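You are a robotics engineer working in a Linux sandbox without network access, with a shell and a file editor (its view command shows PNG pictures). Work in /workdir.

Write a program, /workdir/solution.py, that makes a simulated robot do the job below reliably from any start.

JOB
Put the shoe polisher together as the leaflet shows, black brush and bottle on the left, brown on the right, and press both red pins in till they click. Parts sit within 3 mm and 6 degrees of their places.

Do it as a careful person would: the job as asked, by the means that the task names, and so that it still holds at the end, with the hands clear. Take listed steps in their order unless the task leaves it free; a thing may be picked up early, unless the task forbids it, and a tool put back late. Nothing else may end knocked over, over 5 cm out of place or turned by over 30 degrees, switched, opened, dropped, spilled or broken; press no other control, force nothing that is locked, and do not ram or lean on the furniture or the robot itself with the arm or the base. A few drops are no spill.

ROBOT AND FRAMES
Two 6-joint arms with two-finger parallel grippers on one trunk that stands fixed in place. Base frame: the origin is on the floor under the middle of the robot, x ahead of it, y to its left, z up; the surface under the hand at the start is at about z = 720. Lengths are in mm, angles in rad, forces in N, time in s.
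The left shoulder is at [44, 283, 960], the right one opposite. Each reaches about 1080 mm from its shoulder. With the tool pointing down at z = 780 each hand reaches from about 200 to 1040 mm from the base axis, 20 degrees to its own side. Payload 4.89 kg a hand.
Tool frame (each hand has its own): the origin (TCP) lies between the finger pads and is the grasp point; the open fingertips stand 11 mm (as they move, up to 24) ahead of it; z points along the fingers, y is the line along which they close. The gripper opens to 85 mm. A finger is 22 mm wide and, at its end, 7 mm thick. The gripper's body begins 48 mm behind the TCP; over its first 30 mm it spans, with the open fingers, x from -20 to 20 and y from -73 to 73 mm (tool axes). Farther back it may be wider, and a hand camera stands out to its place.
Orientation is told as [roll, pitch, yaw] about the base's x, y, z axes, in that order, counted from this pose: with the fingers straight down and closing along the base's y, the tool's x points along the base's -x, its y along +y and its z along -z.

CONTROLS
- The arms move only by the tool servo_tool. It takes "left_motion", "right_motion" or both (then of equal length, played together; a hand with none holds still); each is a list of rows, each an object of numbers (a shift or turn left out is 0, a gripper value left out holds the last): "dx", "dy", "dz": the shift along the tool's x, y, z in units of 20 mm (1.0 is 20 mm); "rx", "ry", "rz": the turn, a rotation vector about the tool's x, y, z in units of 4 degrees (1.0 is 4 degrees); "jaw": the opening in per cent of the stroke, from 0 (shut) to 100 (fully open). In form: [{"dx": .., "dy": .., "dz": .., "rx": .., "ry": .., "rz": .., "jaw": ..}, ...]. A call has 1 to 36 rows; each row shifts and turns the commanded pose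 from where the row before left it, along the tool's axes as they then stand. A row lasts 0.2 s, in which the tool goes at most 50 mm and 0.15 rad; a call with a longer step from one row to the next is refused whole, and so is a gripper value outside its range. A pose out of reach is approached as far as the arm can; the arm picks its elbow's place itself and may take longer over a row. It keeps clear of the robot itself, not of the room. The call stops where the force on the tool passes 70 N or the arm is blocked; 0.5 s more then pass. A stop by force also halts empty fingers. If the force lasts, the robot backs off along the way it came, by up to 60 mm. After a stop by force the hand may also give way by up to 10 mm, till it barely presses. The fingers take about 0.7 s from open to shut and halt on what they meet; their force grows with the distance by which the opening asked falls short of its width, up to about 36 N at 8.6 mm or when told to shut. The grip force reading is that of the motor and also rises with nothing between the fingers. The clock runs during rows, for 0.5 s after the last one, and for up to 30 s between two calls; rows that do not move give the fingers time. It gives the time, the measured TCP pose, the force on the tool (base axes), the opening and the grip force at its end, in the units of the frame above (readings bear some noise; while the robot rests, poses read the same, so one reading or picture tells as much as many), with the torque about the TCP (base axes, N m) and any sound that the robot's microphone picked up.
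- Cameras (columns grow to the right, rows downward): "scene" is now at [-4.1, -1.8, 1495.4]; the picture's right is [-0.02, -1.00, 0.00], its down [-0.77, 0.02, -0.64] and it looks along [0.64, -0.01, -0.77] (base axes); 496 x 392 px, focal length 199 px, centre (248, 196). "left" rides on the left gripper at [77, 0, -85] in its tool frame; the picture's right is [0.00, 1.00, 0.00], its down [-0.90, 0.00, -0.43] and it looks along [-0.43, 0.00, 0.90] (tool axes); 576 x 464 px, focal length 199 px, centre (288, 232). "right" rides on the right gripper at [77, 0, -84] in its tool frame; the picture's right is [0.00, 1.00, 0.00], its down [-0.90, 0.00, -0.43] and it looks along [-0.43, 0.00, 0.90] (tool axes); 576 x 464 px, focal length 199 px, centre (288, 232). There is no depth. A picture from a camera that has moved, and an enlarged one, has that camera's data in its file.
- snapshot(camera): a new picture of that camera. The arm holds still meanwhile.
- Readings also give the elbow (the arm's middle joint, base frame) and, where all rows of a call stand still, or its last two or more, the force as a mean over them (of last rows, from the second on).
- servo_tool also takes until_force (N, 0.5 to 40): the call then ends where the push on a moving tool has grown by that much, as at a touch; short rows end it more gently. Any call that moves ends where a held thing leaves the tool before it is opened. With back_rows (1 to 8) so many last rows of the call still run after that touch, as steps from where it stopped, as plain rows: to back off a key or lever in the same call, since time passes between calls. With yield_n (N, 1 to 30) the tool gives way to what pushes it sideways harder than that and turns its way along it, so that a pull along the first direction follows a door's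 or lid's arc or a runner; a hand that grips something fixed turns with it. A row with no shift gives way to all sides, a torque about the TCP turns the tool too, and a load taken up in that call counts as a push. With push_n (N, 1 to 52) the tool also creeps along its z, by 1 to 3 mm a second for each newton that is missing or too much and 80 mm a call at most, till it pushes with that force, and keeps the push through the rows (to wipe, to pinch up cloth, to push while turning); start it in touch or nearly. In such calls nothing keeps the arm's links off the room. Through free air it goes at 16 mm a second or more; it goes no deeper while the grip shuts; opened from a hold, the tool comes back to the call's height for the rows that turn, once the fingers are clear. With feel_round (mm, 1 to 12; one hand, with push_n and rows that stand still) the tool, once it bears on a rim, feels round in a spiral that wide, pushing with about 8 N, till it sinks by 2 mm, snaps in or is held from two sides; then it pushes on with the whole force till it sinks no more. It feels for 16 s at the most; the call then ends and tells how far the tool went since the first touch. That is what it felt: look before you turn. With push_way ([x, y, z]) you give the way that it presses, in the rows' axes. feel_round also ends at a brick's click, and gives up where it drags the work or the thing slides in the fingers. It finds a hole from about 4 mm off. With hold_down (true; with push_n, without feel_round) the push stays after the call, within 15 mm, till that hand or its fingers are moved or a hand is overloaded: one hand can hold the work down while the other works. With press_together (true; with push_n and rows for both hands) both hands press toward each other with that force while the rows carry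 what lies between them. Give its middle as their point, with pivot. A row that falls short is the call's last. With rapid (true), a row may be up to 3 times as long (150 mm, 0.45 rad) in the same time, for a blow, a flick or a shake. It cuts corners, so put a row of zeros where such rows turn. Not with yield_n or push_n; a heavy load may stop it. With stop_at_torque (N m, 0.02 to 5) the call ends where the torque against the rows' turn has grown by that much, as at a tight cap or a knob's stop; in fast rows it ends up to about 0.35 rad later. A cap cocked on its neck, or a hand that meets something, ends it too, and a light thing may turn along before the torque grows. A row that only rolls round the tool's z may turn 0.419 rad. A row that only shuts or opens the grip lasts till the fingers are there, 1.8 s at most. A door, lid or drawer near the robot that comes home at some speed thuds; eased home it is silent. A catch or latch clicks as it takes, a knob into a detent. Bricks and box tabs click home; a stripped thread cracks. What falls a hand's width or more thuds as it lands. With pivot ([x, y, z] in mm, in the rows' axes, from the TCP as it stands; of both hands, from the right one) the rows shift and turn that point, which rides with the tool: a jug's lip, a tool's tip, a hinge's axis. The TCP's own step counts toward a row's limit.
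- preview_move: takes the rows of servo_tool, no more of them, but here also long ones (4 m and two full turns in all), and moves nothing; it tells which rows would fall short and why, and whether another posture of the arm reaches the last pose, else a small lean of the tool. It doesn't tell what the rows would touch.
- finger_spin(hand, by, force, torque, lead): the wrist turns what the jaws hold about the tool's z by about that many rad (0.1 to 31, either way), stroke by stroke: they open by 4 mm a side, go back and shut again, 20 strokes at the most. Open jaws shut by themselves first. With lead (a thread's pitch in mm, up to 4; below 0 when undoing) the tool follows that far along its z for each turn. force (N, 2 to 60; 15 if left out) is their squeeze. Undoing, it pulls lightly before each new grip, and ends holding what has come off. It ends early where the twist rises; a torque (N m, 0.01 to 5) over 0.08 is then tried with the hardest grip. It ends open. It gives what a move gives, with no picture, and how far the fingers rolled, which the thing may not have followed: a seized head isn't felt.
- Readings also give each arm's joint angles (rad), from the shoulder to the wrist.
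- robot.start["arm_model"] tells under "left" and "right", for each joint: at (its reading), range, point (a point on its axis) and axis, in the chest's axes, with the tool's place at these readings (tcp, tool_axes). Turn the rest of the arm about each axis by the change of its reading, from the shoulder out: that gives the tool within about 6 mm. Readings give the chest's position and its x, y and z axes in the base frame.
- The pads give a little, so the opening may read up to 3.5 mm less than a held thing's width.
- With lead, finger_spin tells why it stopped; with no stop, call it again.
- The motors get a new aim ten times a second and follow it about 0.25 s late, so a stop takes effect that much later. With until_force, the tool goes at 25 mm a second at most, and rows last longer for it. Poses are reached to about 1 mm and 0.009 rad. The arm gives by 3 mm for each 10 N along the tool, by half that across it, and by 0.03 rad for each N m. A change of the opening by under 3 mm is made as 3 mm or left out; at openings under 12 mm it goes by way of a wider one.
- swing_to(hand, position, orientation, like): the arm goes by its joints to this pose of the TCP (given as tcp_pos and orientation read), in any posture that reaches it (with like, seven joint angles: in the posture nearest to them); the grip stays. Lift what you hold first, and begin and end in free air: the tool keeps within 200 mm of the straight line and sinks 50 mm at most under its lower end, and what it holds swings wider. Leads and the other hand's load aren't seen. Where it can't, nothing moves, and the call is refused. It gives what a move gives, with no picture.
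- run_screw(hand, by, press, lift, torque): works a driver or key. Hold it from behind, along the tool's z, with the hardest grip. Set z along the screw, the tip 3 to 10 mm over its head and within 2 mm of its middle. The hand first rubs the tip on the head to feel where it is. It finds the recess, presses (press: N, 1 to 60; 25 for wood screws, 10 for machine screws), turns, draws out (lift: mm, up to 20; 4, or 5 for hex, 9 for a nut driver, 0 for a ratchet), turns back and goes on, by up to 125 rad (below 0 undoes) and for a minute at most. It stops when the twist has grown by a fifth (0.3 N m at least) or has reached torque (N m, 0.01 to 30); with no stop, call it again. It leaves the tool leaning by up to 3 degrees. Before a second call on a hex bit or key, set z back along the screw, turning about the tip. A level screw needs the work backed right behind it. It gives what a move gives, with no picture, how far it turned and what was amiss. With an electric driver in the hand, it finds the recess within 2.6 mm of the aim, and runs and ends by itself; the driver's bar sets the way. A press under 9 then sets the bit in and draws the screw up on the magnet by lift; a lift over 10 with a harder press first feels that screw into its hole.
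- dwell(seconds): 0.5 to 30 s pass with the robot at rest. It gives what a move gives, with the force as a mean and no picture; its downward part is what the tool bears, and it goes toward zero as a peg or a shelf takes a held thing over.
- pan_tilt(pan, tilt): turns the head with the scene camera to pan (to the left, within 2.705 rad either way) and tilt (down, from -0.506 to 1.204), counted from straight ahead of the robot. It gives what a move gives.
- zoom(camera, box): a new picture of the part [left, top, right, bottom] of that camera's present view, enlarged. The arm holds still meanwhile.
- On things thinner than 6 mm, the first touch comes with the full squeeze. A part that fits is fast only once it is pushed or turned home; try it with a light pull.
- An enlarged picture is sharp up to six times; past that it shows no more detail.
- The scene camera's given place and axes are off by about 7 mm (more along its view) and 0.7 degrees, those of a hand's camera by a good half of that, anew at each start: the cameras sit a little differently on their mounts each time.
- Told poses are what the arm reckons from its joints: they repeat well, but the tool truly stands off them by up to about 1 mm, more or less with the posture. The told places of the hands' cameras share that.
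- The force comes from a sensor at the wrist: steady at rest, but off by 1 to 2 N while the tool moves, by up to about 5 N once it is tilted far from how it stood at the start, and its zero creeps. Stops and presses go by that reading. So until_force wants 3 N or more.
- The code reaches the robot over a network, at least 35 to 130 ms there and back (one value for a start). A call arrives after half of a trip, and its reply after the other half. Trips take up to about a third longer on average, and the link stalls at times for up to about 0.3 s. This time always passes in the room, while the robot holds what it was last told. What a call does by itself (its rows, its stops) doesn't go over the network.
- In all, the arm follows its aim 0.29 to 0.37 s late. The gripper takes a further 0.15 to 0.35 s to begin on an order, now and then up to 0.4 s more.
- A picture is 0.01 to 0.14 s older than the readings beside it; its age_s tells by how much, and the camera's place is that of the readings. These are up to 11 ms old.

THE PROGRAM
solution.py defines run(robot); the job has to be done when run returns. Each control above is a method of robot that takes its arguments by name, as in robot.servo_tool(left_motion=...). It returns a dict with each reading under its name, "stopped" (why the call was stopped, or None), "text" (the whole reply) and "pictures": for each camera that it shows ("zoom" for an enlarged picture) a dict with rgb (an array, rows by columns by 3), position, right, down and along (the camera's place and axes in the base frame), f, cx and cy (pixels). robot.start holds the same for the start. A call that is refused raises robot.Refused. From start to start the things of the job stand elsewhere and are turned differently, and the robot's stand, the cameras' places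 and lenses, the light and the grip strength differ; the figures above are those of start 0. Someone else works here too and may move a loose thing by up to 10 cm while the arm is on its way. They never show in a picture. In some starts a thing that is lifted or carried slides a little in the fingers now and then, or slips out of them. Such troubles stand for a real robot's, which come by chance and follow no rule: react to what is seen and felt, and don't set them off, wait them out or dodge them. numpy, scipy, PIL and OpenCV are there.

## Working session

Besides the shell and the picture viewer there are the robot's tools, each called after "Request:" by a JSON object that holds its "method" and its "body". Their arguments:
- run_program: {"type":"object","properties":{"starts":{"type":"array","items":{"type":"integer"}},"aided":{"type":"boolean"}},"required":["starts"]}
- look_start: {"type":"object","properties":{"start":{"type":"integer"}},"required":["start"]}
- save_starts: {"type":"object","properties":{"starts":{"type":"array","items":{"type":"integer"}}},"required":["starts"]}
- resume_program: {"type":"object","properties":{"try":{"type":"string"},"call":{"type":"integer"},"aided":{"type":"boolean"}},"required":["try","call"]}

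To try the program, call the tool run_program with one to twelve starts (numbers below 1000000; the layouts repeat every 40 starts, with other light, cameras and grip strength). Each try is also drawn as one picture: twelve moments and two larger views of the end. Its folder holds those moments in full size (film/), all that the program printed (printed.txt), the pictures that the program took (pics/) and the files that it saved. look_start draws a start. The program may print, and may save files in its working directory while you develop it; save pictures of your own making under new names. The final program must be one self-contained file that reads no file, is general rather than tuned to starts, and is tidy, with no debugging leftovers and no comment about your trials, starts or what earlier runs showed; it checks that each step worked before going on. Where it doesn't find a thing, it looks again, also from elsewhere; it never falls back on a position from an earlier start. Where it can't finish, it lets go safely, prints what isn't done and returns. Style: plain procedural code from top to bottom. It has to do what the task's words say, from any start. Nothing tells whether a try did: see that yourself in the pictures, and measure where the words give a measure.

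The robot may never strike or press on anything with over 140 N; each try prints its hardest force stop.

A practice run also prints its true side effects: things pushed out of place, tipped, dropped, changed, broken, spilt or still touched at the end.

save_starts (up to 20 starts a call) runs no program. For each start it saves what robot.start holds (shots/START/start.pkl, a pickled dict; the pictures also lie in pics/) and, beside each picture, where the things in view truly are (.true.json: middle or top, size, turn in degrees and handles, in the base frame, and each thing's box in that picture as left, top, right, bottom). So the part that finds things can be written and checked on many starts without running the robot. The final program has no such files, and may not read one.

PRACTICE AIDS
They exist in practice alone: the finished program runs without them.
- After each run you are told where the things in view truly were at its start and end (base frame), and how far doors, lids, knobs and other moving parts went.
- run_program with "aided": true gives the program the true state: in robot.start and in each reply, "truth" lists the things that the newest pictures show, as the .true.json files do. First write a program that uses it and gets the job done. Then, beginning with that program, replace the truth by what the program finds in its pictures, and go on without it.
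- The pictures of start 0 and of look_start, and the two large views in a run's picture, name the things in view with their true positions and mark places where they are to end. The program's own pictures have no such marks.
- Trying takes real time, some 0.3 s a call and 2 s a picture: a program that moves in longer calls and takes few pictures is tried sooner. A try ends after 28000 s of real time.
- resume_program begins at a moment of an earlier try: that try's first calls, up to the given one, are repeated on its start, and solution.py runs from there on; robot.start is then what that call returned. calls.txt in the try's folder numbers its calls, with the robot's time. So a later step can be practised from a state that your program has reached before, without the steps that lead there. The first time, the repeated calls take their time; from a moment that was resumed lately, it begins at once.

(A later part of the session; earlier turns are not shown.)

Request:
{"method": "run_program", "body": {"starts": [161,164,167,171,175,226]}}

```text
start 161: the program ran to its end; ended at 1154 s after 565 calls; force stops 0; side effects: none; picture: runs/061_start161/film.png
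truly, at the start (base frame, mm): metal flange middle [685.0, 320.0, 747.0], turned 0.0 degrees; black brush wheel middle [795.0, 365.0, 772.0], turned 0.0 degrees; yellow spacer middle [685.0, 420.0, 742.0], turned 180.0 degrees; felt buff middle [795.0, 432.0, 771.0], turned 1.0 degrees; metal flange middle [685.0, 370.0, 747.0], turned 0.0 degrees; green splash guard middle [541.0, 320.0, 731.0], turned -72.0 degrees; black cream bottle middle [560.0, 209.0, 766.0], turned -65.0 degrees; metal flange middle [685.0, -260.0, 747.0], turned 0.0 degrees; brown brush wheel middle [795.0, -305.0, 772.0], turned 0.0 degrees; yellow spacer middle [685.0, -360.0, 742.0], turned 180.0 degrees; felt buff middle [795.0, -372.0, 771.0], turned 1.0 degrees; metal flange middle [685.0, -310.0, 747.0], turned 0.0 degrees; green splash guard middle [858.0, -109.0, 736.0], turned 12.0 degrees; brown cream bottle middle [573.0, -291.0, 766.0], turned -145.0 degrees; red locking pin middle [598.0, 258.0, 736.0], turned 119.0 degrees; red locking pin middle [586.0, -357.0, 736.0], turned 47.0 degrees
truly, at the end (base frame, mm): metal flange middle [700.0, 108.0, 795.0], turned 180.0 degrees; black brush wheel middle [700.0, 127.0, 795.0], turned 180.0 degrees; yellow spacer middle [700.0, 150.0, 795.0], turned 180.0 degrees; felt buff middle [700.0, 169.0, 795.0], turned 180.0 degrees; metal flange middle [700.0, 184.0, 795.0], turned 180.0 degrees; green splash guard middle [736.0, 145.0, 803.0], turned -90.0 degrees; black cream bottle middle [700.0, 58.0, 844.0], turned -70.0 degrees; metal flange middle [700.0, -48.0, 795.0], turned 180.0 degrees; brown brush wheel middle [700.0, -67.0, 795.0], turned 0.0 degrees; yellow spacer middle [700.0, -90.0, 795.0], turned 180.0 degrees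; felt buff middle [700.0, -109.0, 795.0], turned 180.0 degrees; metal flange middle [700.0, -124.0, 795.0], turned 180.0 degrees; green splash guard middle [736.0, -86.0, 803.0], turned -90.0 degrees; brown cream bottle middle [701.0, 0.0, 844.0], turned -140.0 degrees; red locking pin middle [700.0, 196.0, 799.0], turned 106.0 degrees; red locking pin middle [700.0, -137.0, 799.0], turned -123.0 degrees

start 164: the program ran to its end; ended at 1325 s after 653 calls; force stops 0; side effects: none; picture: runs/061_start164/film.png
truly, at the start (base frame, mm): metal flange middle [585.0, 320.0, 747.0], turned 0.0 degrees; black brush wheel middle [695.0, 365.0, 772.0], turned 0.0 degrees; yellow spacer middle [585.0, 420.0, 742.0], turned 180.0 degrees; felt buff middle [695.0, 432.0, 771.0], turned 0.0 degrees; metal flange middle [585.0, 370.0, 747.0], turned 0.0 degrees; green splash guard middle [624.0, 272.0, 736.0], turned -75.0 degrees; black cream bottle middle [448.0, 237.0, 766.0], turned 75.0 degrees; metal flange middle [585.0, -262.0, 748.0], turned 90.0 degrees; brown brush wheel middle [695.0, -305.0, 772.0], turned 0.0 degrees; yellow spacer middle [585.0, -360.0, 742.0], turned 180.0 degrees; felt buff middle [695.0, -372.0, 771.0], turned 0.0 degrees; metal flange middle [585.0, -310.0, 747.0], turned 0.0 degrees; green splash guard middle [639.0, -211.0, 750.0], turned -76.0 degrees; brown cream bottle middle [526.0, -246.0, 766.0], turned -4.0 degrees; red locking pin middle [411.0, 348.0, 736.0], turned -81.0 degrees; red locking pin middle [537.0, -354.0, 736.0], turned 40.0 degrees
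truly, at the end (base frame, mm): metal flange middle [600.0, 108.0, 795.0], turned 0.0 degrees; black brush wheel middle [600.0, 127.0, 795.0], turned 180.0 degrees; yellow spacer middle [600.0, 150.0, 795.0], turned 180.0 degrees; felt buff middle [600.0, 169.0, 795.0], turned 180.0 degrees; metal flange middle [600.0, 184.0, 795.0], turned -180.0 degrees; green splash guard middle [636.0, 146.0, 803.0], turned -90.0 degrees; black cream bottle middle [600.0, 58.0, 844.0], turned 82.0 degrees; metal flange middle [600.0, -48.0, 795.0], turned 0.0 degrees; brown brush wheel middle [600.0, -67.0, 795.0], turned 180.0 degrees; yellow spacer middle [600.0, -90.0, 795.0], turned 0.0 degrees; felt buff middle [600.0, -109.0, 795.0], turned 180.0 degrees; metal flange middle [600.0, -124.0, 795.0], turned 180.0 degrees; green splash guard middle [636.0, -86.0, 803.0], turned -90.0 degrees; brown cream bottle middle [601.0, 2.0, 844.0], turned -4.0 degrees; red locking pin middle [600.0, 196.0, 799.0], turned 138.0 degrees; red locking pin middle [600.0, -137.0, 799.0], turned -150.0 degrees

start 167: the program ran to its end; ended at 1276 s after 616 calls; force stops 0; side effects: none; picture: runs/061_start167/film.png
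truly, at the start (base frame, mm): metal flange middle [735.0, 170.0, 747.0], turned 0.0 degrees; black brush wheel middle [845.0, 215.0, 772.0], turned 0.0 degrees; yellow spacer middle [735.0, 270.0, 742.0], turned 180.0 degrees; felt buff middle [845.0, 282.0, 771.0], turned 1.0 degrees; metal flange middle [735.0, 220.0, 747.0], turned 0.0 degrees; green splash guard middle [904.0, -41.0, 732.0], turned -130.0 degrees; black cream bottle middle [566.0, 149.0, 766.0], turned 123.0 degrees; metal flange middle [735.0, -410.0, 747.0], turned 0.0 degrees; brown brush wheel middle [845.0, -455.0, 772.0], turned -5.0 degrees; yellow spacer middle [735.0, -510.0, 742.0], turned 180.0 degrees; felt buff middle [845.0, -522.0, 771.0], turned 1.0 degrees; metal flange middle [735.0, -460.0, 747.0], turned 0.0 degrees; green splash guard middle [847.0, -370.0, 744.0], turned 29.0 degrees; brown cream bottle middle [628.0, -332.0, 766.0], turned 34.0 degrees; red locking pin middle [601.0, 270.0, 736.0], turned 40.0 degrees; red locking pin middle [619.0, -506.0, 736.0], turned 54.0 degrees
truly, at the end (base frame, mm): metal flange middle [750.0, -42.0, 795.0], turned 0.0 degrees; black brush wheel middle [750.0, -23.0, 795.0], turned 0.0 degrees; yellow spacer middle [750.0, 0.0, 795.0], turned 0.0 degrees; felt buff middle [750.0, 19.0, 795.0], turned 180.0 degrees; metal flange middle [750.0, 35.0, 795.0], turned 0.0 degrees; green splash guard middle [786.0, -4.0, 803.0], turned -90.0 degrees; black cream bottle middle [750.0, -91.0, 844.0], turned 124.0 degrees; metal flange middle [750.0, -198.0, 795.0], turned 180.0 degrees; brown brush wheel middle [750.0, -217.0, 795.0], turned 180.0 degrees; yellow spacer middle [750.0, -240.0, 795.0], turned 0.0 degrees; felt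 buff middle [750.0, -259.0, 795.0], turned 0.0 degrees; metal flange middle [750.0, -274.0, 795.0], turned 180.0 degrees; green splash guard middle [786.0, -236.0, 803.0], turned -90.0 degrees; brown cream bottle middle [751.0, -149.0, 844.0], turned 30.0 degrees; red locking pin middle [750.0, 46.0, 799.0], turned 73.0 degrees; red locking pin middle [750.0, -287.0, 799.0], turned -134.0 degrees

start 171: the program ran to its end; ended at 1232 s after 606 calls; force stops 0; side effects: none; picture: runs/061_start171/film.png
truly, at the start (base frame, mm): metal flange middle [735.0, 370.0, 747.0], turned 0.0 degrees; black brush wheel middle [845.0, 415.0, 772.0], turned 0.0 degrees; yellow spacer middle [735.0, 470.0, 742.0], turned 180.0 degrees; felt buff middle [845.0, 482.0, 771.0], turned 2.0 degrees; metal flange middle [735.0, 420.0, 747.0], turned 0.0 degrees; green splash guard middle [913.0, 276.0, 731.0], turned 107.0 degrees; black cream bottle middle [591.0, 313.0, 766.0], turned -58.0 degrees; metal flange middle [735.0, -210.0, 747.0], turned 0.0 degrees; brown brush wheel middle [845.0, -255.0, 772.0], turned 0.0 degrees; yellow spacer middle [735.0, -310.0, 742.0], turned 180.0 degrees; felt buff middle [845.0, -322.0, 771.0], turned 2.0 degrees; metal flange middle [735.0, -261.0, 747.0], turned -1.0 degrees; green splash guard middle [770.0, -193.0, 741.0], turned 14.0 degrees; brown cream bottle middle [619.0, -234.0, 766.0], turned -175.0 degrees; red locking pin middle [677.0, 350.0, 736.0], turned 16.0 degrees; red locking pin middle [635.0, -357.0, 736.0], turned -86.0 degrees
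truly, at the end (base frame, mm): metal flange middle [750.0, 158.0, 795.0], turned 180.0 degrees; black brush wheel middle [750.0, 177.0, 795.0], turned 180.0 degrees; yellow spacer middle [750.0, 200.0, 795.0], turned 180.0 degrees; felt buff middle [750.0, 219.0, 795.0], turned 180.0 degrees; metal flange middle [750.0, 234.0, 795.0], turned 180.0 degrees; green splash guard middle [786.0, 196.0, 803.0], turned -90.0 degrees; black cream bottle middle [750.0, 108.0, 844.0], turned -61.0 degrees; metal flange middle [750.0, -74.0, 795.0], turned 180.0 degrees; brown brush wheel middle [750.0, -17.0, 795.0], turned 0.0 degrees; yellow spacer middle [750.0, -40.0, 795.0], turned 180.0 degrees; felt buff middle [750.0, -59.0, 795.0], turned 180.0 degrees; green splash guard middle [786.0, -37.0, 803.0], turned -90.0 degrees; brown cream bottle middle [751.0, 51.0, 844.0], turned -169.0 degrees; red locking pin middle [750.0, 246.0, 799.0], turned 75.0 degrees; red locking pin middle [750.0, -87.0, 799.0], turned -75.0 degrees

start 175: the program ran to its end; ended at 1312 s after 659 calls; force stops 0; side effects: none; picture: runs/061_start175/film.png
truly, at the start (base frame, mm): metal flange middle [685.0, 320.0, 747.0], turned 0.0 degrees; black brush wheel middle [795.0, 365.0, 772.0], turned 0.0 degrees; yellow spacer middle [685.0, 420.0, 742.0], turned 180.0 degrees; felt buff middle [795.0, 432.0, 771.0], turned 1.0 degrees; metal flange middle [685.0, 370.0, 747.0], turned 0.0 degrees; green splash guard middle [886.0, 94.0, 731.0], turned 151.0 degrees; black cream bottle middle [535.0, 261.0, 766.0], turned 87.0 degrees; metal flange middle [685.0, -260.0, 747.0], turned 0.0 degrees; brown brush wheel middle [795.0, -305.0, 772.0], turned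 0.0 degrees; yellow spacer middle [685.0, -360.0, 742.0], turned 180.0 degrees; felt buff middle [795.0, -372.0, 771.0], turned 1.0 degrees; metal flange middle [685.0, -310.0, 747.0], turned 0.0 degrees; green splash guard middle [684.0, -161.0, 774.0], turned -178.0 degrees; brown cream bottle middle [557.0, -222.0, 766.0], turned -131.0 degrees; red locking pin middle [544.0, 304.0, 736.0], turned -65.0 degrees; red locking pin middle [649.0, -345.0, 736.0], turned -48.0 degrees
truly, at the end (base frame, mm): metal flange middle [700.0, 108.0, 795.0], turned 0.0 degrees; black brush wheel middle [700.0, 127.0, 795.0], turned 180.0 degrees; yellow spacer middle [700.0, 150.0, 795.0], turned 180.0 degrees; felt buff middle [700.0, 169.0, 795.0], turned 180.0 degrees; metal flange middle [700.0, 184.0, 795.0], turned 180.0 degrees; green splash guard middle [736.0, 146.0, 803.0], turned -90.0 degrees; black cream bottle middle [701.0, 60.0, 844.0], turned 91.0 degrees; metal flange middle [700.0, -48.0, 795.0], turned 180.0 degrees; brown brush wheel middle [700.0, -67.0, 795.0], turned 0.0 degrees; yellow spacer middle [700.0, -90.0, 795.0], turned 180.0 degrees; felt buff middle [700.0, -109.0, 795.0], turned -180.0 degrees; metal flange middle [700.0, -124.0, 795.0], turned 180.0 degrees; green splash guard middle [736.0, -86.0, 803.0], turned -90.0 degrees; brown cream bottle middle [701.0, 1.0, 844.0], turned -133.0 degrees; red locking pin middle [700.0, 197.0, 799.0], turned 74.0 degrees; red locking pin middle [700.0, -136.0, 799.0], turned -101.0 degrees
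The pin slipped out of the fingers.

start 226: the program ran to its end; ended at 1278 s after 652 calls; force stops 0; side effects: none; picture: runs/061_start226/film.png
truly, at the start (base frame, mm): metal flange middle [735.0, 370.0, 747.0], turned 0.0 degrees; black brush wheel middle [845.0, 415.0, 772.0], turned 0.0 degrees; yellow spacer middle [735.0, 470.0, 742.0], turned 180.0 degrees; felt buff middle [845.0, 482.0, 771.0], turned -1.0 degrees; metal flange middle [735.0, 420.0, 747.0], turned 0.0 degrees; green splash guard middle [872.0, 346.0, 736.0], turned 103.0 degrees; black cream bottle middle [662.0, 296.0, 766.0], turned 63.0 degrees; metal flange middle [735.0, -210.0, 747.0], turned 0.0 degrees; brown brush wheel middle [845.0, -255.0, 772.0], turned 0.0 degrees; yellow spacer middle [735.0, -310.0, 742.0], turned 180.0 degrees; felt buff middle [845.0, -322.0, 771.0], turned -1.0 degrees; metal flange middle [735.0, -260.0, 747.0], turned 0.0 degrees; green splash guard middle [906.0, -128.0, 731.0], turned 79.0 degrees; brown cream bottle middle [642.0, -177.0, 766.0], turned -156.0 degrees; red locking pin middle [609.0, 486.0, 736.0], turned 79.0 degrees; red locking pin middle [627.0, -260.0, 736.0], turned -4.0 degrees
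truly, at the end (base frame, mm): metal flange middle [750.0, 158.0, 795.0], turned 180.0 degrees; black brush wheel middle [750.0, 177.0, 795.0], turned 180.0 degrees; yellow spacer middle [750.0, 200.0, 795.0], turned 180.0 degrees; felt buff middle [750.0, 219.0, 795.0], turned 180.0 degrees; metal flange middle [750.0, 234.0, 795.0], turned 180.0 degrees; green splash guard middle [786.0, 196.0, 803.0], turned -90.0 degrees; black cream bottle middle [750.0, 108.0, 844.0], turned 65.0 degrees; brown brush wheel middle [750.0, -17.0, 795.0], turned 0.0 degrees; yellow spacer middle [750.0, -40.0, 795.0], turned 0.0 degrees; felt buff middle [750.0, -59.0, 795.0], turned 180.0 degrees; metal flange middle [750.0, -74.0, 795.0], turned 180.0 degrees; green splash guard middle [786.0, -36.0, 803.0], turned -90.0 degrees; brown cream bottle middle [750.0, 50.0, 844.0], turned -157.0 degrees; red locking pin middle [750.0, 246.0, 799.0], turned 104.0 degrees; red locking pin middle [750.0, -87.0, 799.0], turned -104.0 degrees
```

View /workdir/runs/061_start171/film.png

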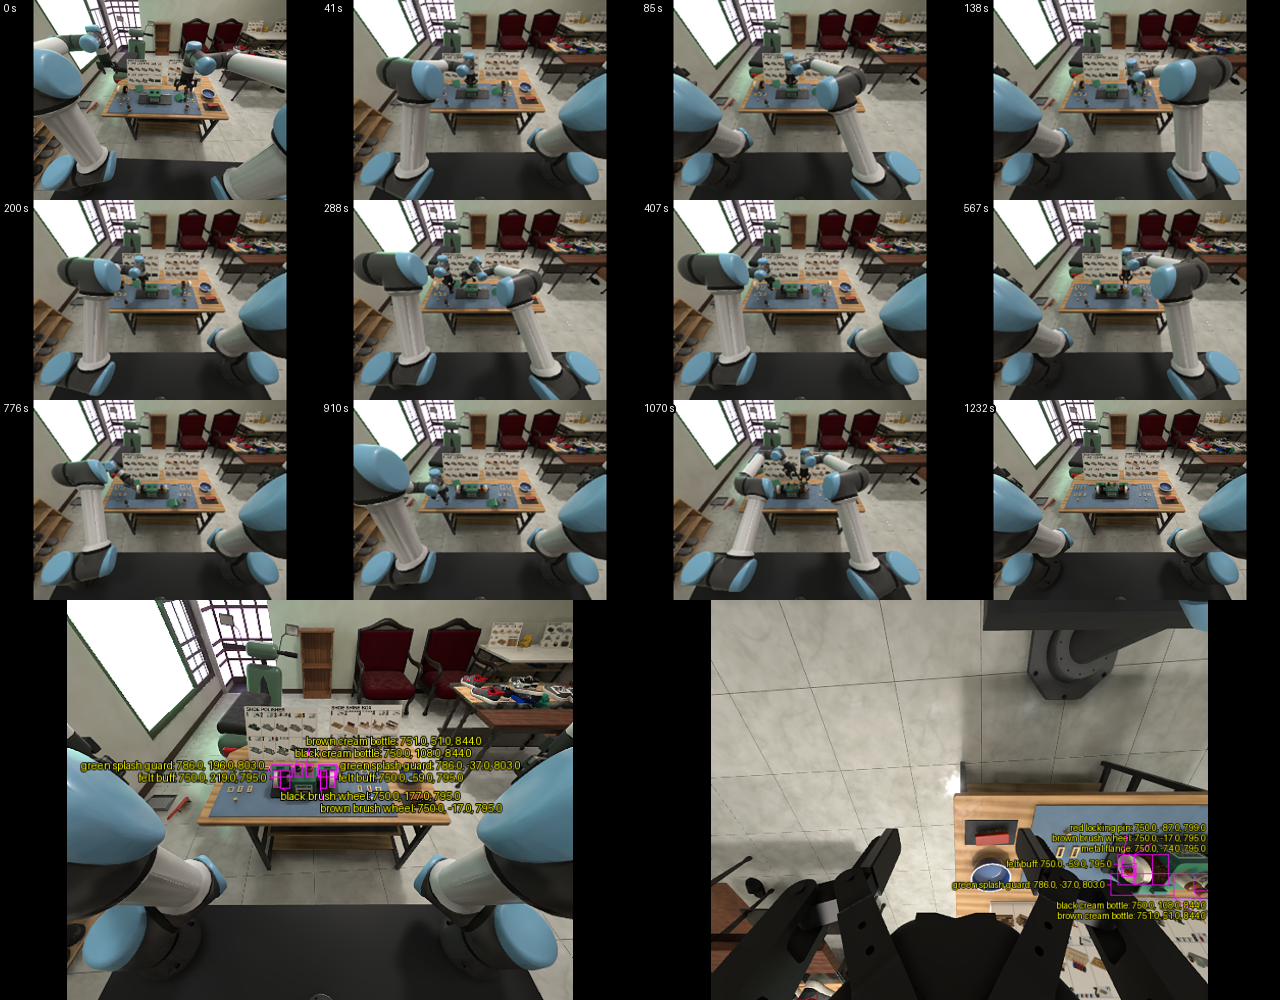

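```bash
cd /workdir; for s in 161 164 167 171 175 226; do echo "== $s"; cat runs/061_start$s/printed.txt; ls runs/061_start$s | head -20 | tr '\n' ' '; grep -ci click runs/061_start$s/calls.txt; done; head -5 runs/061_start171/calls.txt; cat dev/pm.py
```

```text
== 161
calls.txt film film.png pics printed.txt solution.py 0
== 164
calls.txt film film.png pics printed.txt solution.py 0
== 167
calls.txt film film.png pics printed.txt solution.py 0
== 171
calls.txt film film.png pics printed.txt solution.py 0
== 175
The pin slipped out of the fingers.
calls.txt film film.png pics printed.txt solution.py 0
== 226
calls.txt film film.png pics printed.txt solution.py 0
1 3.1 s servo_tool
2 6.9 s servo_tool
3 8.0 s pan_tilt
4 8.0 s snapshot
5 8.1 s zoom
"""pm.py RUN FROM TO cols scale [step]: montage of a run's own pictures"""
import sys, glob, os, json, cv2, numpy as np
d=glob.glob(f'/workdir/runs/{sys.argv[1]}*/')[0]
fs=[f for f in sorted(glob.glob(d+'pics/*.png'), key=lambda f:int(os.path.basename(f).split('_')[0])) if int(sys.argv[2])<=int(os.path.basename(f).split('_')[0])<=int(sys.argv[3])]
fs=fs[::int(sys.argv[6]) if len(sys.argv)>6 else 1]
cols=int(sys.argv[4]); s=float(sys.argv[5]); W,H=int(576*s),int(464*s)
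out=np.zeros((H*((len(fs)+cols-1)//cols),W*cols,3),np.uint8)
for k,f in enumerate(fs):
    im=cv2.resize(cv2.imread(f),(W,H),interpolation=cv2.INTER_AREA)
    cv2.putText(im,os.path.basename(f).split('_')[0],(3,14),0,0.5,(0,255,255),1)
    out[k//cols*H:k//cols*H+H,k%cols*W:k%cols*W+W]=im
cv2.imwrite('/workdir/v/a.png',out); print(len(fs))
```

Request:
{"method": "run_program", "body": {"starts": [163,166,172,174,178,179]}}

```text
start 163: the program ran to its end; ended at 1339 s after 629 calls; force stops 0; side effects: none; picture: runs/062_start163/film.png
truly, at the start (base frame, mm): metal flange middle [635.0, 320.0, 747.0], turned 0.0 degrees; black brush wheel middle [745.0, 365.0, 772.0], turned 0.0 degrees; yellow spacer middle [635.0, 420.0, 742.0], turned 180.0 degrees; felt buff middle [745.0, 432.0, 771.0], turned 3.0 degrees; metal flange middle [635.0, 370.0, 747.0], turned 0.0 degrees; green splash guard middle [831.0, 45.0, 734.0], turned -5.0 degrees; black cream bottle middle [506.0, 216.0, 766.0], turned 44.0 degrees; metal flange middle [635.0, -260.0, 747.0], turned 0.0 degrees; brown brush wheel middle [745.0, -305.0, 772.0], turned 0.0 degrees; yellow spacer middle [635.0, -360.0, 742.0], turned 180.0 degrees; felt buff middle [745.0, -372.0, 771.0], turned 3.0 degrees; metal flange middle [635.0, -310.0, 747.0], turned 0.0 degrees; green splash guard middle [689.0, -205.0, 736.0], turned -105.0 degrees; brown cream bottle middle [558.0, -266.0, 766.0], turned -129.0 degrees; red locking pin middle [445.0, 304.0, 738.0], turned -162.0 degrees; red locking pin middle [573.0, -393.0, 736.0], turned 158.0 degrees
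truly, at the end (base frame, mm): metal flange middle [650.0, 108.0, 795.0], turned 0.0 degrees; black brush wheel middle [650.0, 127.0, 795.0], turned 180.0 degrees; yellow spacer middle [650.0, 150.0, 795.0], turned 180.0 degrees; felt buff middle [650.0, 169.0, 795.0], turned 180.0 degrees; metal flange middle [650.0, 184.0, 795.0], turned 0.0 degrees; green splash guard middle [686.0, 146.0, 803.0], turned -90.0 degrees; black cream bottle middle [650.0, 58.0, 844.0], turned 50.0 degrees; metal flange middle [650.0, -48.0, 795.0], turned 0.0 degrees; brown brush wheel middle [650.0, -67.0, 795.0], turned 180.0 degrees; yellow spacer middle [650.0, -90.0, 795.0], turned 180.0 degrees; felt buff middle [650.0, -109.0, 795.0], turned 0.0 degrees; metal flange middle [650.0, -124.0, 795.0], turned 0.0 degrees; green splash guard middle [686.0, -86.0, 803.0], turned -90.0 degrees; brown cream bottle middle [650.0, 2.0, 844.0], turned -120.0 degrees; red locking pin middle [650.0, 196.0, 799.0], turned -77.0 degrees; red locking pin middle [650.0, -137.0, 799.0], turned -87.0 degrees
The pin slipped out of the fingers.
The pin slipped out of the fingers.

start 166: the program ran to its end; ended at 1209 s after 587 calls; force stops 0; side effects: none; picture: runs/062_start166/film.png
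truly, at the start (base frame, mm): metal flange middle [635.0, 220.0, 747.0], turned 0.0 degrees; black brush wheel middle [745.0, 265.0, 772.0], turned 0.0 degrees; yellow spacer middle [635.0, 320.0, 742.0], turned -180.0 degrees; felt buff middle [745.0, 332.0, 771.0], turned -1.0 degrees; metal flange middle [635.0, 270.0, 747.0], turned 0.0 degrees; green splash guard middle [844.0, 156.0, 733.0], turned 173.0 degrees; black cream bottle middle [537.0, 201.0, 766.0], turned -115.0 degrees; metal flange middle [635.0, -360.0, 747.0], turned 0.0 degrees; brown brush wheel middle [745.0, -405.0, 772.0], turned 0.0 degrees; yellow spacer middle [635.0, -460.0, 742.0], turned -180.0 degrees; felt buff middle [745.0, -472.0, 771.0], turned -1.0 degrees; metal flange middle [635.0, -410.0, 747.0], turned 0.0 degrees; green splash guard middle [815.0, -151.0, 737.0], turned 24.0 degrees; brown cream bottle middle [545.0, -353.0, 766.0], turned -64.0 degrees; red locking pin middle [478.0, 232.0, 736.0], turned -53.0 degrees; red locking pin middle [514.0, -544.0, 727.0], turned -66.0 degrees
truly, at the end (base frame, mm): metal flange middle [650.0, 8.0, 795.0], turned 0.0 degrees; black brush wheel middle [650.0, 27.0, 795.0], turned -180.0 degrees; yellow spacer middle [650.0, 50.0, 795.0], turned 180.0 degrees; felt buff middle [650.0, 69.0, 795.0], turned -180.0 degrees; metal flange middle [650.0, 84.0, 795.0], turned -180.0 degrees; green splash guard middle [686.0, 46.0, 803.0], turned -90.0 degrees; black cream bottle middle [651.0, -41.0, 844.0], turned -117.0 degrees; metal flange middle [650.0, -148.0, 795.0], turned -180.0 degrees; brown brush wheel middle [650.0, -167.0, 795.0], turned -180.0 degrees; yellow spacer middle [650.0, -190.0, 795.0], turned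 -180.0 degrees; felt buff middle [650.0, -209.0, 795.0], turned 180.0 degrees; metal flange middle [650.0, -224.0, 795.0], turned 180.0 degrees; green splash guard middle [686.0, -186.0, 803.0], turned -90.0 degrees; brown cream bottle middle [650.0, -99.0, 844.0], turned -62.0 degrees; red locking pin middle [650.0, 97.0, 799.0], turned 44.0 degrees; red locking pin middle [650.0, -236.0, 799.0], turned 15.0 degrees

start 172: the program ran to its end; ended at 1155 s after 570 calls; force stops 0; side effects: none; picture: runs/062_start172/film.png
truly, at the start (base frame, mm): metal flange middle [585.0, 220.0, 747.0], turned 0.0 degrees; black brush wheel middle [695.0, 265.0, 772.0], turned 0.0 degrees; yellow spacer middle [585.0, 320.0, 742.0], turned 180.0 degrees; felt buff middle [695.0, 332.0, 771.0], turned 1.0 degrees; metal flange middle [585.0, 270.0, 747.0], turned 0.0 degrees; green splash guard middle [831.0, 10.0, 752.0], turned 90.0 degrees; black cream bottle middle [536.0, 175.0, 766.0], turned 27.0 degrees; metal flange middle [585.0, -360.0, 747.0], turned 0.0 degrees; brown brush wheel middle [695.0, -405.0, 772.0], turned 0.0 degrees; yellow spacer middle [585.0, -460.0, 742.0], turned 180.0 degrees; felt buff middle [695.0, -472.0, 771.0], turned 1.0 degrees; metal flange middle [585.0, -410.0, 747.0], turned 0.0 degrees; green splash guard middle [783.0, -283.0, 734.0], turned 29.0 degrees; brown cream bottle middle [473.0, -313.0, 766.0], turned -34.0 degrees; red locking pin middle [554.0, 354.0, 736.0], turned -6.0 degrees; red locking pin middle [547.0, -342.0, 736.0], turned 29.0 degrees
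truly, at the end (base frame, mm): metal flange middle [600.0, 8.0, 795.0], turned -180.0 degrees; black brush wheel middle [600.0, 27.0, 795.0], turned -180.0 degrees; yellow spacer middle [600.0, 50.0, 795.0], turned 0.0 degrees; felt buff middle [600.0, 69.0, 795.0], turned -180.0 degrees; metal flange middle [600.0, 84.0, 795.0], turned -180.0 degrees; green splash guard middle [636.0, 46.0, 803.0], turned -90.0 degrees; black cream bottle middle [601.0, -42.0, 844.0], turned 31.0 degrees; metal flange middle [600.0, -148.0, 795.0], turned -180.0 degrees; brown brush wheel middle [600.0, -167.0, 795.0], turned -180.0 degrees; yellow spacer middle [600.0, -190.0, 795.0], turned 0.0 degrees; felt buff middle [600.0, -209.0, 795.0], turned 0.0 degrees; metal flange middle [600.0, -224.0, 795.0], turned 0.0 degrees; green splash guard middle [636.0, -186.0, 803.0], turned -90.0 degrees; brown cream bottle middle [601.0, -99.0, 844.0], turned -40.0 degrees; red locking pin middle [600.0, 97.0, 799.0], turned 105.0 degrees; red locking pin middle [600.0, -236.0, 799.0], turned -121.0 degrees

start 174: the program ran to its end; ended at 1354 s after 649 calls; force stops 0; side effects: none; picture: runs/062_start174/film.png
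truly, at the start (base frame, mm): metal flange middle [785.0, 370.0, 747.0], turned 0.0 degrees; black brush wheel middle [895.0, 415.0, 772.0], turned 0.0 degrees; yellow spacer middle [785.0, 470.0, 742.0], turned 180.0 degrees; felt buff middle [895.0, 482.0, 771.0], turned 2.0 degrees; metal flange middle [785.0, 420.0, 747.0], turned 0.0 degrees; green splash guard middle [651.0, 100.0, 736.0], turned 27.0 degrees; black cream bottle middle [755.0, 303.0, 766.0], turned 85.0 degrees; metal flange middle [785.0, -210.0, 747.0], turned 0.0 degrees; brown brush wheel middle [895.0, -255.0, 772.0], turned 0.0 degrees; yellow spacer middle [785.0, -310.0, 742.0], turned 180.0 degrees; felt buff middle [895.0, -322.0, 771.0], turned 2.0 degrees; metal flange middle [785.0, -260.0, 747.0], turned 0.0 degrees; green splash guard middle [953.0, -127.0, 745.0], turned 9.0 degrees; brown cream bottle middle [740.0, -174.0, 766.0], turned -93.0 degrees; red locking pin middle [729.0, 378.0, 736.0], turned -136.0 degrees; red locking pin middle [683.0, -251.0, 736.0], turned 149.0 degrees
truly, at the end (base frame, mm): metal flange middle [800.0, 158.0, 795.0], turned 0.0 degrees; black brush wheel middle [800.0, 177.0, 795.0], turned 0.0 degrees; yellow spacer middle [800.0, 200.0, 795.0], turned 0.0 degrees; felt buff middle [800.0, 219.0, 795.0], turned 0.0 degrees; metal flange middle [800.0, 234.0, 795.0], turned 0.0 degrees; green splash guard middle [836.0, 195.0, 803.0], turned -90.0 degrees; black cream bottle middle [801.0, 108.0, 844.0], turned 88.0 degrees; metal flange middle [800.0, 2.0, 795.0], turned 180.0 degrees; brown brush wheel middle [800.0, -17.0, 795.0], turned 0.0 degrees; yellow spacer middle [800.0, -40.0, 795.0], turned 180.0 degrees; felt buff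 middle [800.0, -59.0, 795.0], turned 180.0 degrees; metal flange middle [800.0, -74.0, 795.0], turned 0.0 degrees; green splash guard middle [836.0, -36.0, 803.0], turned -90.0 degrees; brown cream bottle middle [801.0, 51.0, 844.0], turned -96.0 degrees; red locking pin middle [800.0, 246.0, 799.0], turned -165.0 degrees; red locking pin middle [800.0, -87.0, 799.0], turned -135.0 degrees
The pin slipped out of the fingers.

start 178: the program ran to its end; ended at 1181 s after 592 calls; force stops 0; side effects: none; picture: runs/062_start178/film.png
truly, at the start (base frame, mm): metal flange middle [635.0, 170.0, 747.0], turned 0.0 degrees; black brush wheel middle [745.0, 215.0, 772.0], turned 0.0 degrees; yellow spacer middle [635.0, 270.0, 742.0], turned 180.0 degrees; felt buff middle [745.0, 282.0, 771.0], turned 2.0 degrees; metal flange middle [635.0, 220.0, 747.0], turned 0.0 degrees; green splash guard middle [789.0, -88.0, 739.0], turned -127.0 degrees; black cream bottle middle [480.0, 63.0, 766.0], turned 156.0 degrees; metal flange middle [635.0, -410.0, 747.0], turned 0.0 degrees; brown brush wheel middle [745.0, -455.0, 772.0], turned 0.0 degrees; yellow spacer middle [635.0, -510.0, 742.0], turned 180.0 degrees; felt buff middle [745.0, -522.0, 771.0], turned 2.0 degrees; metal flange middle [635.0, -460.0, 747.0], turned 0.0 degrees; green splash guard middle [763.0, -359.0, 739.0], turned -175.0 degrees; brown cream bottle middle [527.0, -413.0, 766.0], turned 1.0 degrees; red locking pin middle [547.0, 252.0, 736.0], turned 98.0 degrees; red locking pin middle [588.0, -470.0, 736.0], turned 83.0 degrees
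truly, at the end (base frame, mm): metal flange middle [650.0, -42.0, 795.0], turned 0.0 degrees; black brush wheel middle [650.0, -23.0, 795.0], turned 180.0 degrees; yellow spacer middle [650.0, 0.0, 795.0], turned 0.0 degrees; felt buff middle [650.0, 19.0, 795.0], turned 180.0 degrees; metal flange middle [650.0, 34.0, 795.0], turned 0.0 degrees; green splash guard middle [686.0, -4.0, 803.0], turned -90.0 degrees; black cream bottle middle [651.0, -92.0, 844.0], turned 151.0 degrees; metal flange middle [650.0, -198.0, 795.0], turned 180.0 degrees; brown brush wheel middle [650.0, -217.0, 795.0], turned 180.0 degrees; yellow spacer middle [650.0, -240.0, 795.0], turned 0.0 degrees; felt buff middle [650.0, -259.0, 795.0], turned 180.0 degrees; metal flange middle [650.0, -274.0, 795.0], turned 180.0 degrees; green splash guard middle [686.0, -236.0, 803.0], turned -90.0 degrees; brown cream bottle middle [651.0, -149.0, 844.0], turned 4.0 degrees; red locking pin middle [650.0, 46.0, 799.0], turned 134.0 degrees; red locking pin middle [650.0, -287.0, 799.0], turned -74.0 degrees

start 179: the program ran to its end; ended at 1138 s after 550 calls; force stops 0; side effects: none; picture: runs/062_start179/film.png
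truly, at the start (base frame, mm): metal flange middle [785.0, 270.0, 747.0], turned 0.0 degrees; black brush wheel middle [895.0, 315.0, 772.0], turned 0.0 degrees; yellow spacer middle [785.0, 370.0, 742.0], turned 180.0 degrees; felt buff middle [895.0, 382.0, 771.0], turned 2.0 degrees; metal flange middle [785.0, 320.0, 747.0], turned 0.0 degrees; green splash guard middle [987.0, 66.0, 731.0], turned 107.0 degrees; black cream bottle middle [671.0, 186.0, 766.0], turned -163.0 degrees; metal flange middle [785.0, -310.0, 747.0], turned 0.0 degrees; brown brush wheel middle [895.0, -355.0, 772.0], turned 0.0 degrees; yellow spacer middle [785.0, -410.0, 742.0], turned 180.0 degrees; felt buff middle [895.0, -422.0, 771.0], turned 2.0 degrees; metal flange middle [785.0, -360.0, 747.0], turned 0.0 degrees; green splash guard middle [919.0, -263.0, 789.0], turned -90.0 degrees; brown cream bottle middle [663.0, -288.0, 766.0], turned -97.0 degrees; red locking pin middle [643.0, 250.0, 736.0], turned 90.0 degrees; red locking pin middle [669.0, -427.0, 736.0], turned -33.0 degrees
truly, at the end (base frame, mm): metal flange middle [800.0, 58.0, 795.0], turned 180.0 degrees; black brush wheel middle [800.0, 77.0, 795.0], turned 180.0 degrees; felt buff middle [800.0, 119.0, 795.0], turned 180.0 degrees; metal flange middle [800.0, 134.0, 795.0], turned 0.0 degrees; green splash guard middle [836.0, 96.0, 803.0], turned -90.0 degrees; black cream bottle middle [800.0, 8.0, 844.0], turned -158.0 degrees; metal flange middle [800.0, -98.0, 795.0], turned 180.0 degrees; brown brush wheel middle [800.0, -117.0, 795.0], turned 180.0 degrees; yellow spacer middle [800.0, -140.0, 795.0], turned 0.0 degrees; felt buff middle [800.0, -159.0, 795.0], turned 0.0 degrees; metal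 flange middle [800.0, -174.0, 795.0], turned 180.0 degrees; green splash guard middle [836.0, -136.0, 803.0], turned -90.0 degrees; brown cream bottle middle [800.0, -48.0, 844.0], turned -99.0 degrees; red locking pin middle [800.0, 146.0, 799.0], turned 104.0 degrees; red locking pin middle [800.0, -187.0, 799.0], turned -108.0 degrees
```

```bash
cd /workdir && cmp solution.py runs/062_start179/solution.py && cmp solution.py v/final_061.py && echo same; grep -n "heard\|click" solution.py; for r in 061_start171 061_start226 062_start179; do echo $r; ls runs/$r/pics/*.png | sed 's/.*\///' | sort -n | tail -45 | tr '\n' ' '; echo; done
```

```text
same
456:        state['heard'] += reply['text'].lower()
1775:    state['heard'] = ''
1886:    """Presses a pin that stands in its hole down with the shut fingers; tells whether it has clicked."""
1895:    return 'snap' in state['heard'] or 'click' in state['heard']
2238:    state.update(robot=robot, reply=start, heard='', misses=0, carried=None, things=[], cradles=[],
061_start171
523_zoom.png 526_zoom.png 528_zoom.png 536_zoom.png 537_zoom.png 542_zoom.png 543_zoom.png 548_zoom.png 550_zoom.png 553_zoom.png 554_zoom.png 555_zoom.png 557_zoom.png 559_zoom.png 568_zoom.png 569_zoom.png 576_zoom.png 577_zoom.png 582_zoom.png 583_zoom.png 588_zoom.png 589_zoom.png 594_zoom.png 596_zoom.png 598_zoom.png 599_zoom.png 600_zoom.png 603_zoom.png 605_zoom.png 617_zoom.png 620_zoom.png 622_zoom.png 623_zoom.png 624_zoom.png 626_zoom.png 628_zoom.png 638_zoom.png 639_zoom.png 646_zoom.png 647_zoom.png 653_zoom.png 655_zoom.png 657_zoom.png 658_zoom.png 659_zoom.png 
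061_start226
575_zoom.png 576_zoom.png 578_zoom.png 580_zoom.png 592_zoom.png 594_zoom.png 597_zoom.png 598_zoom.png 599_zoom.png 601_zoom.png 603_zoom.png 613_zoom.png 614_zoom.png 619_zoom.png 620_zoom.png 626_zoom.png 628_zoom.png 630_zoom.png 631_zoom.png 632_zoom.png 634_zoom.png 636_zoom.png 645_zoom.png 647_zoom.png 649_zoom.png 650_zoom.png 651_zoom.png 653_zoom.png 655_zoom.png 668_zoom.png 670_zoom.png 672_zoom.png 673_zoom.png 674_zoom.png 676_zoom.png 678_zoom.png 686_zoom.png 687_zoom.png 693_zoom.png 694_zoom.png 701_zoom.png 703_zoom.png 705_zoom.png 706_zoom.png 707_zoom.png 
062_start179
480_zoom.png 482_zoom.png 490_zoom.png 491_zoom.png 497_zoom.png 498_zoom.png 503_zoom.png 505_zoom.png 507_zoom.png 508_zoom.png 509_zoom.png 511_zoom.png 513_zoom.png 522_zoom.png 523_zoom.png 528_zoom.png 529_zoom.png 534_zoom.png 536_zoom.png 538_zoom.png 539_zoom.png 540_zoom.png 542_zoom.png 544_zoom.png 547_zoom.png 548_zoom.png 549_zoom.png 551_zoom.png 553_zoom.png 563_zoom.png 565_zoom.png 567_zoom.png 568_zoom.png 569_zoom.png 571_zoom.png 573_zoom.png 583_zoom.png 584_zoom.png 589_zoom.png 590_zoom.png 595_zoom.png 597_zoom.png 599_zoom.png 600_zoom.png 601_zoom.png 
```

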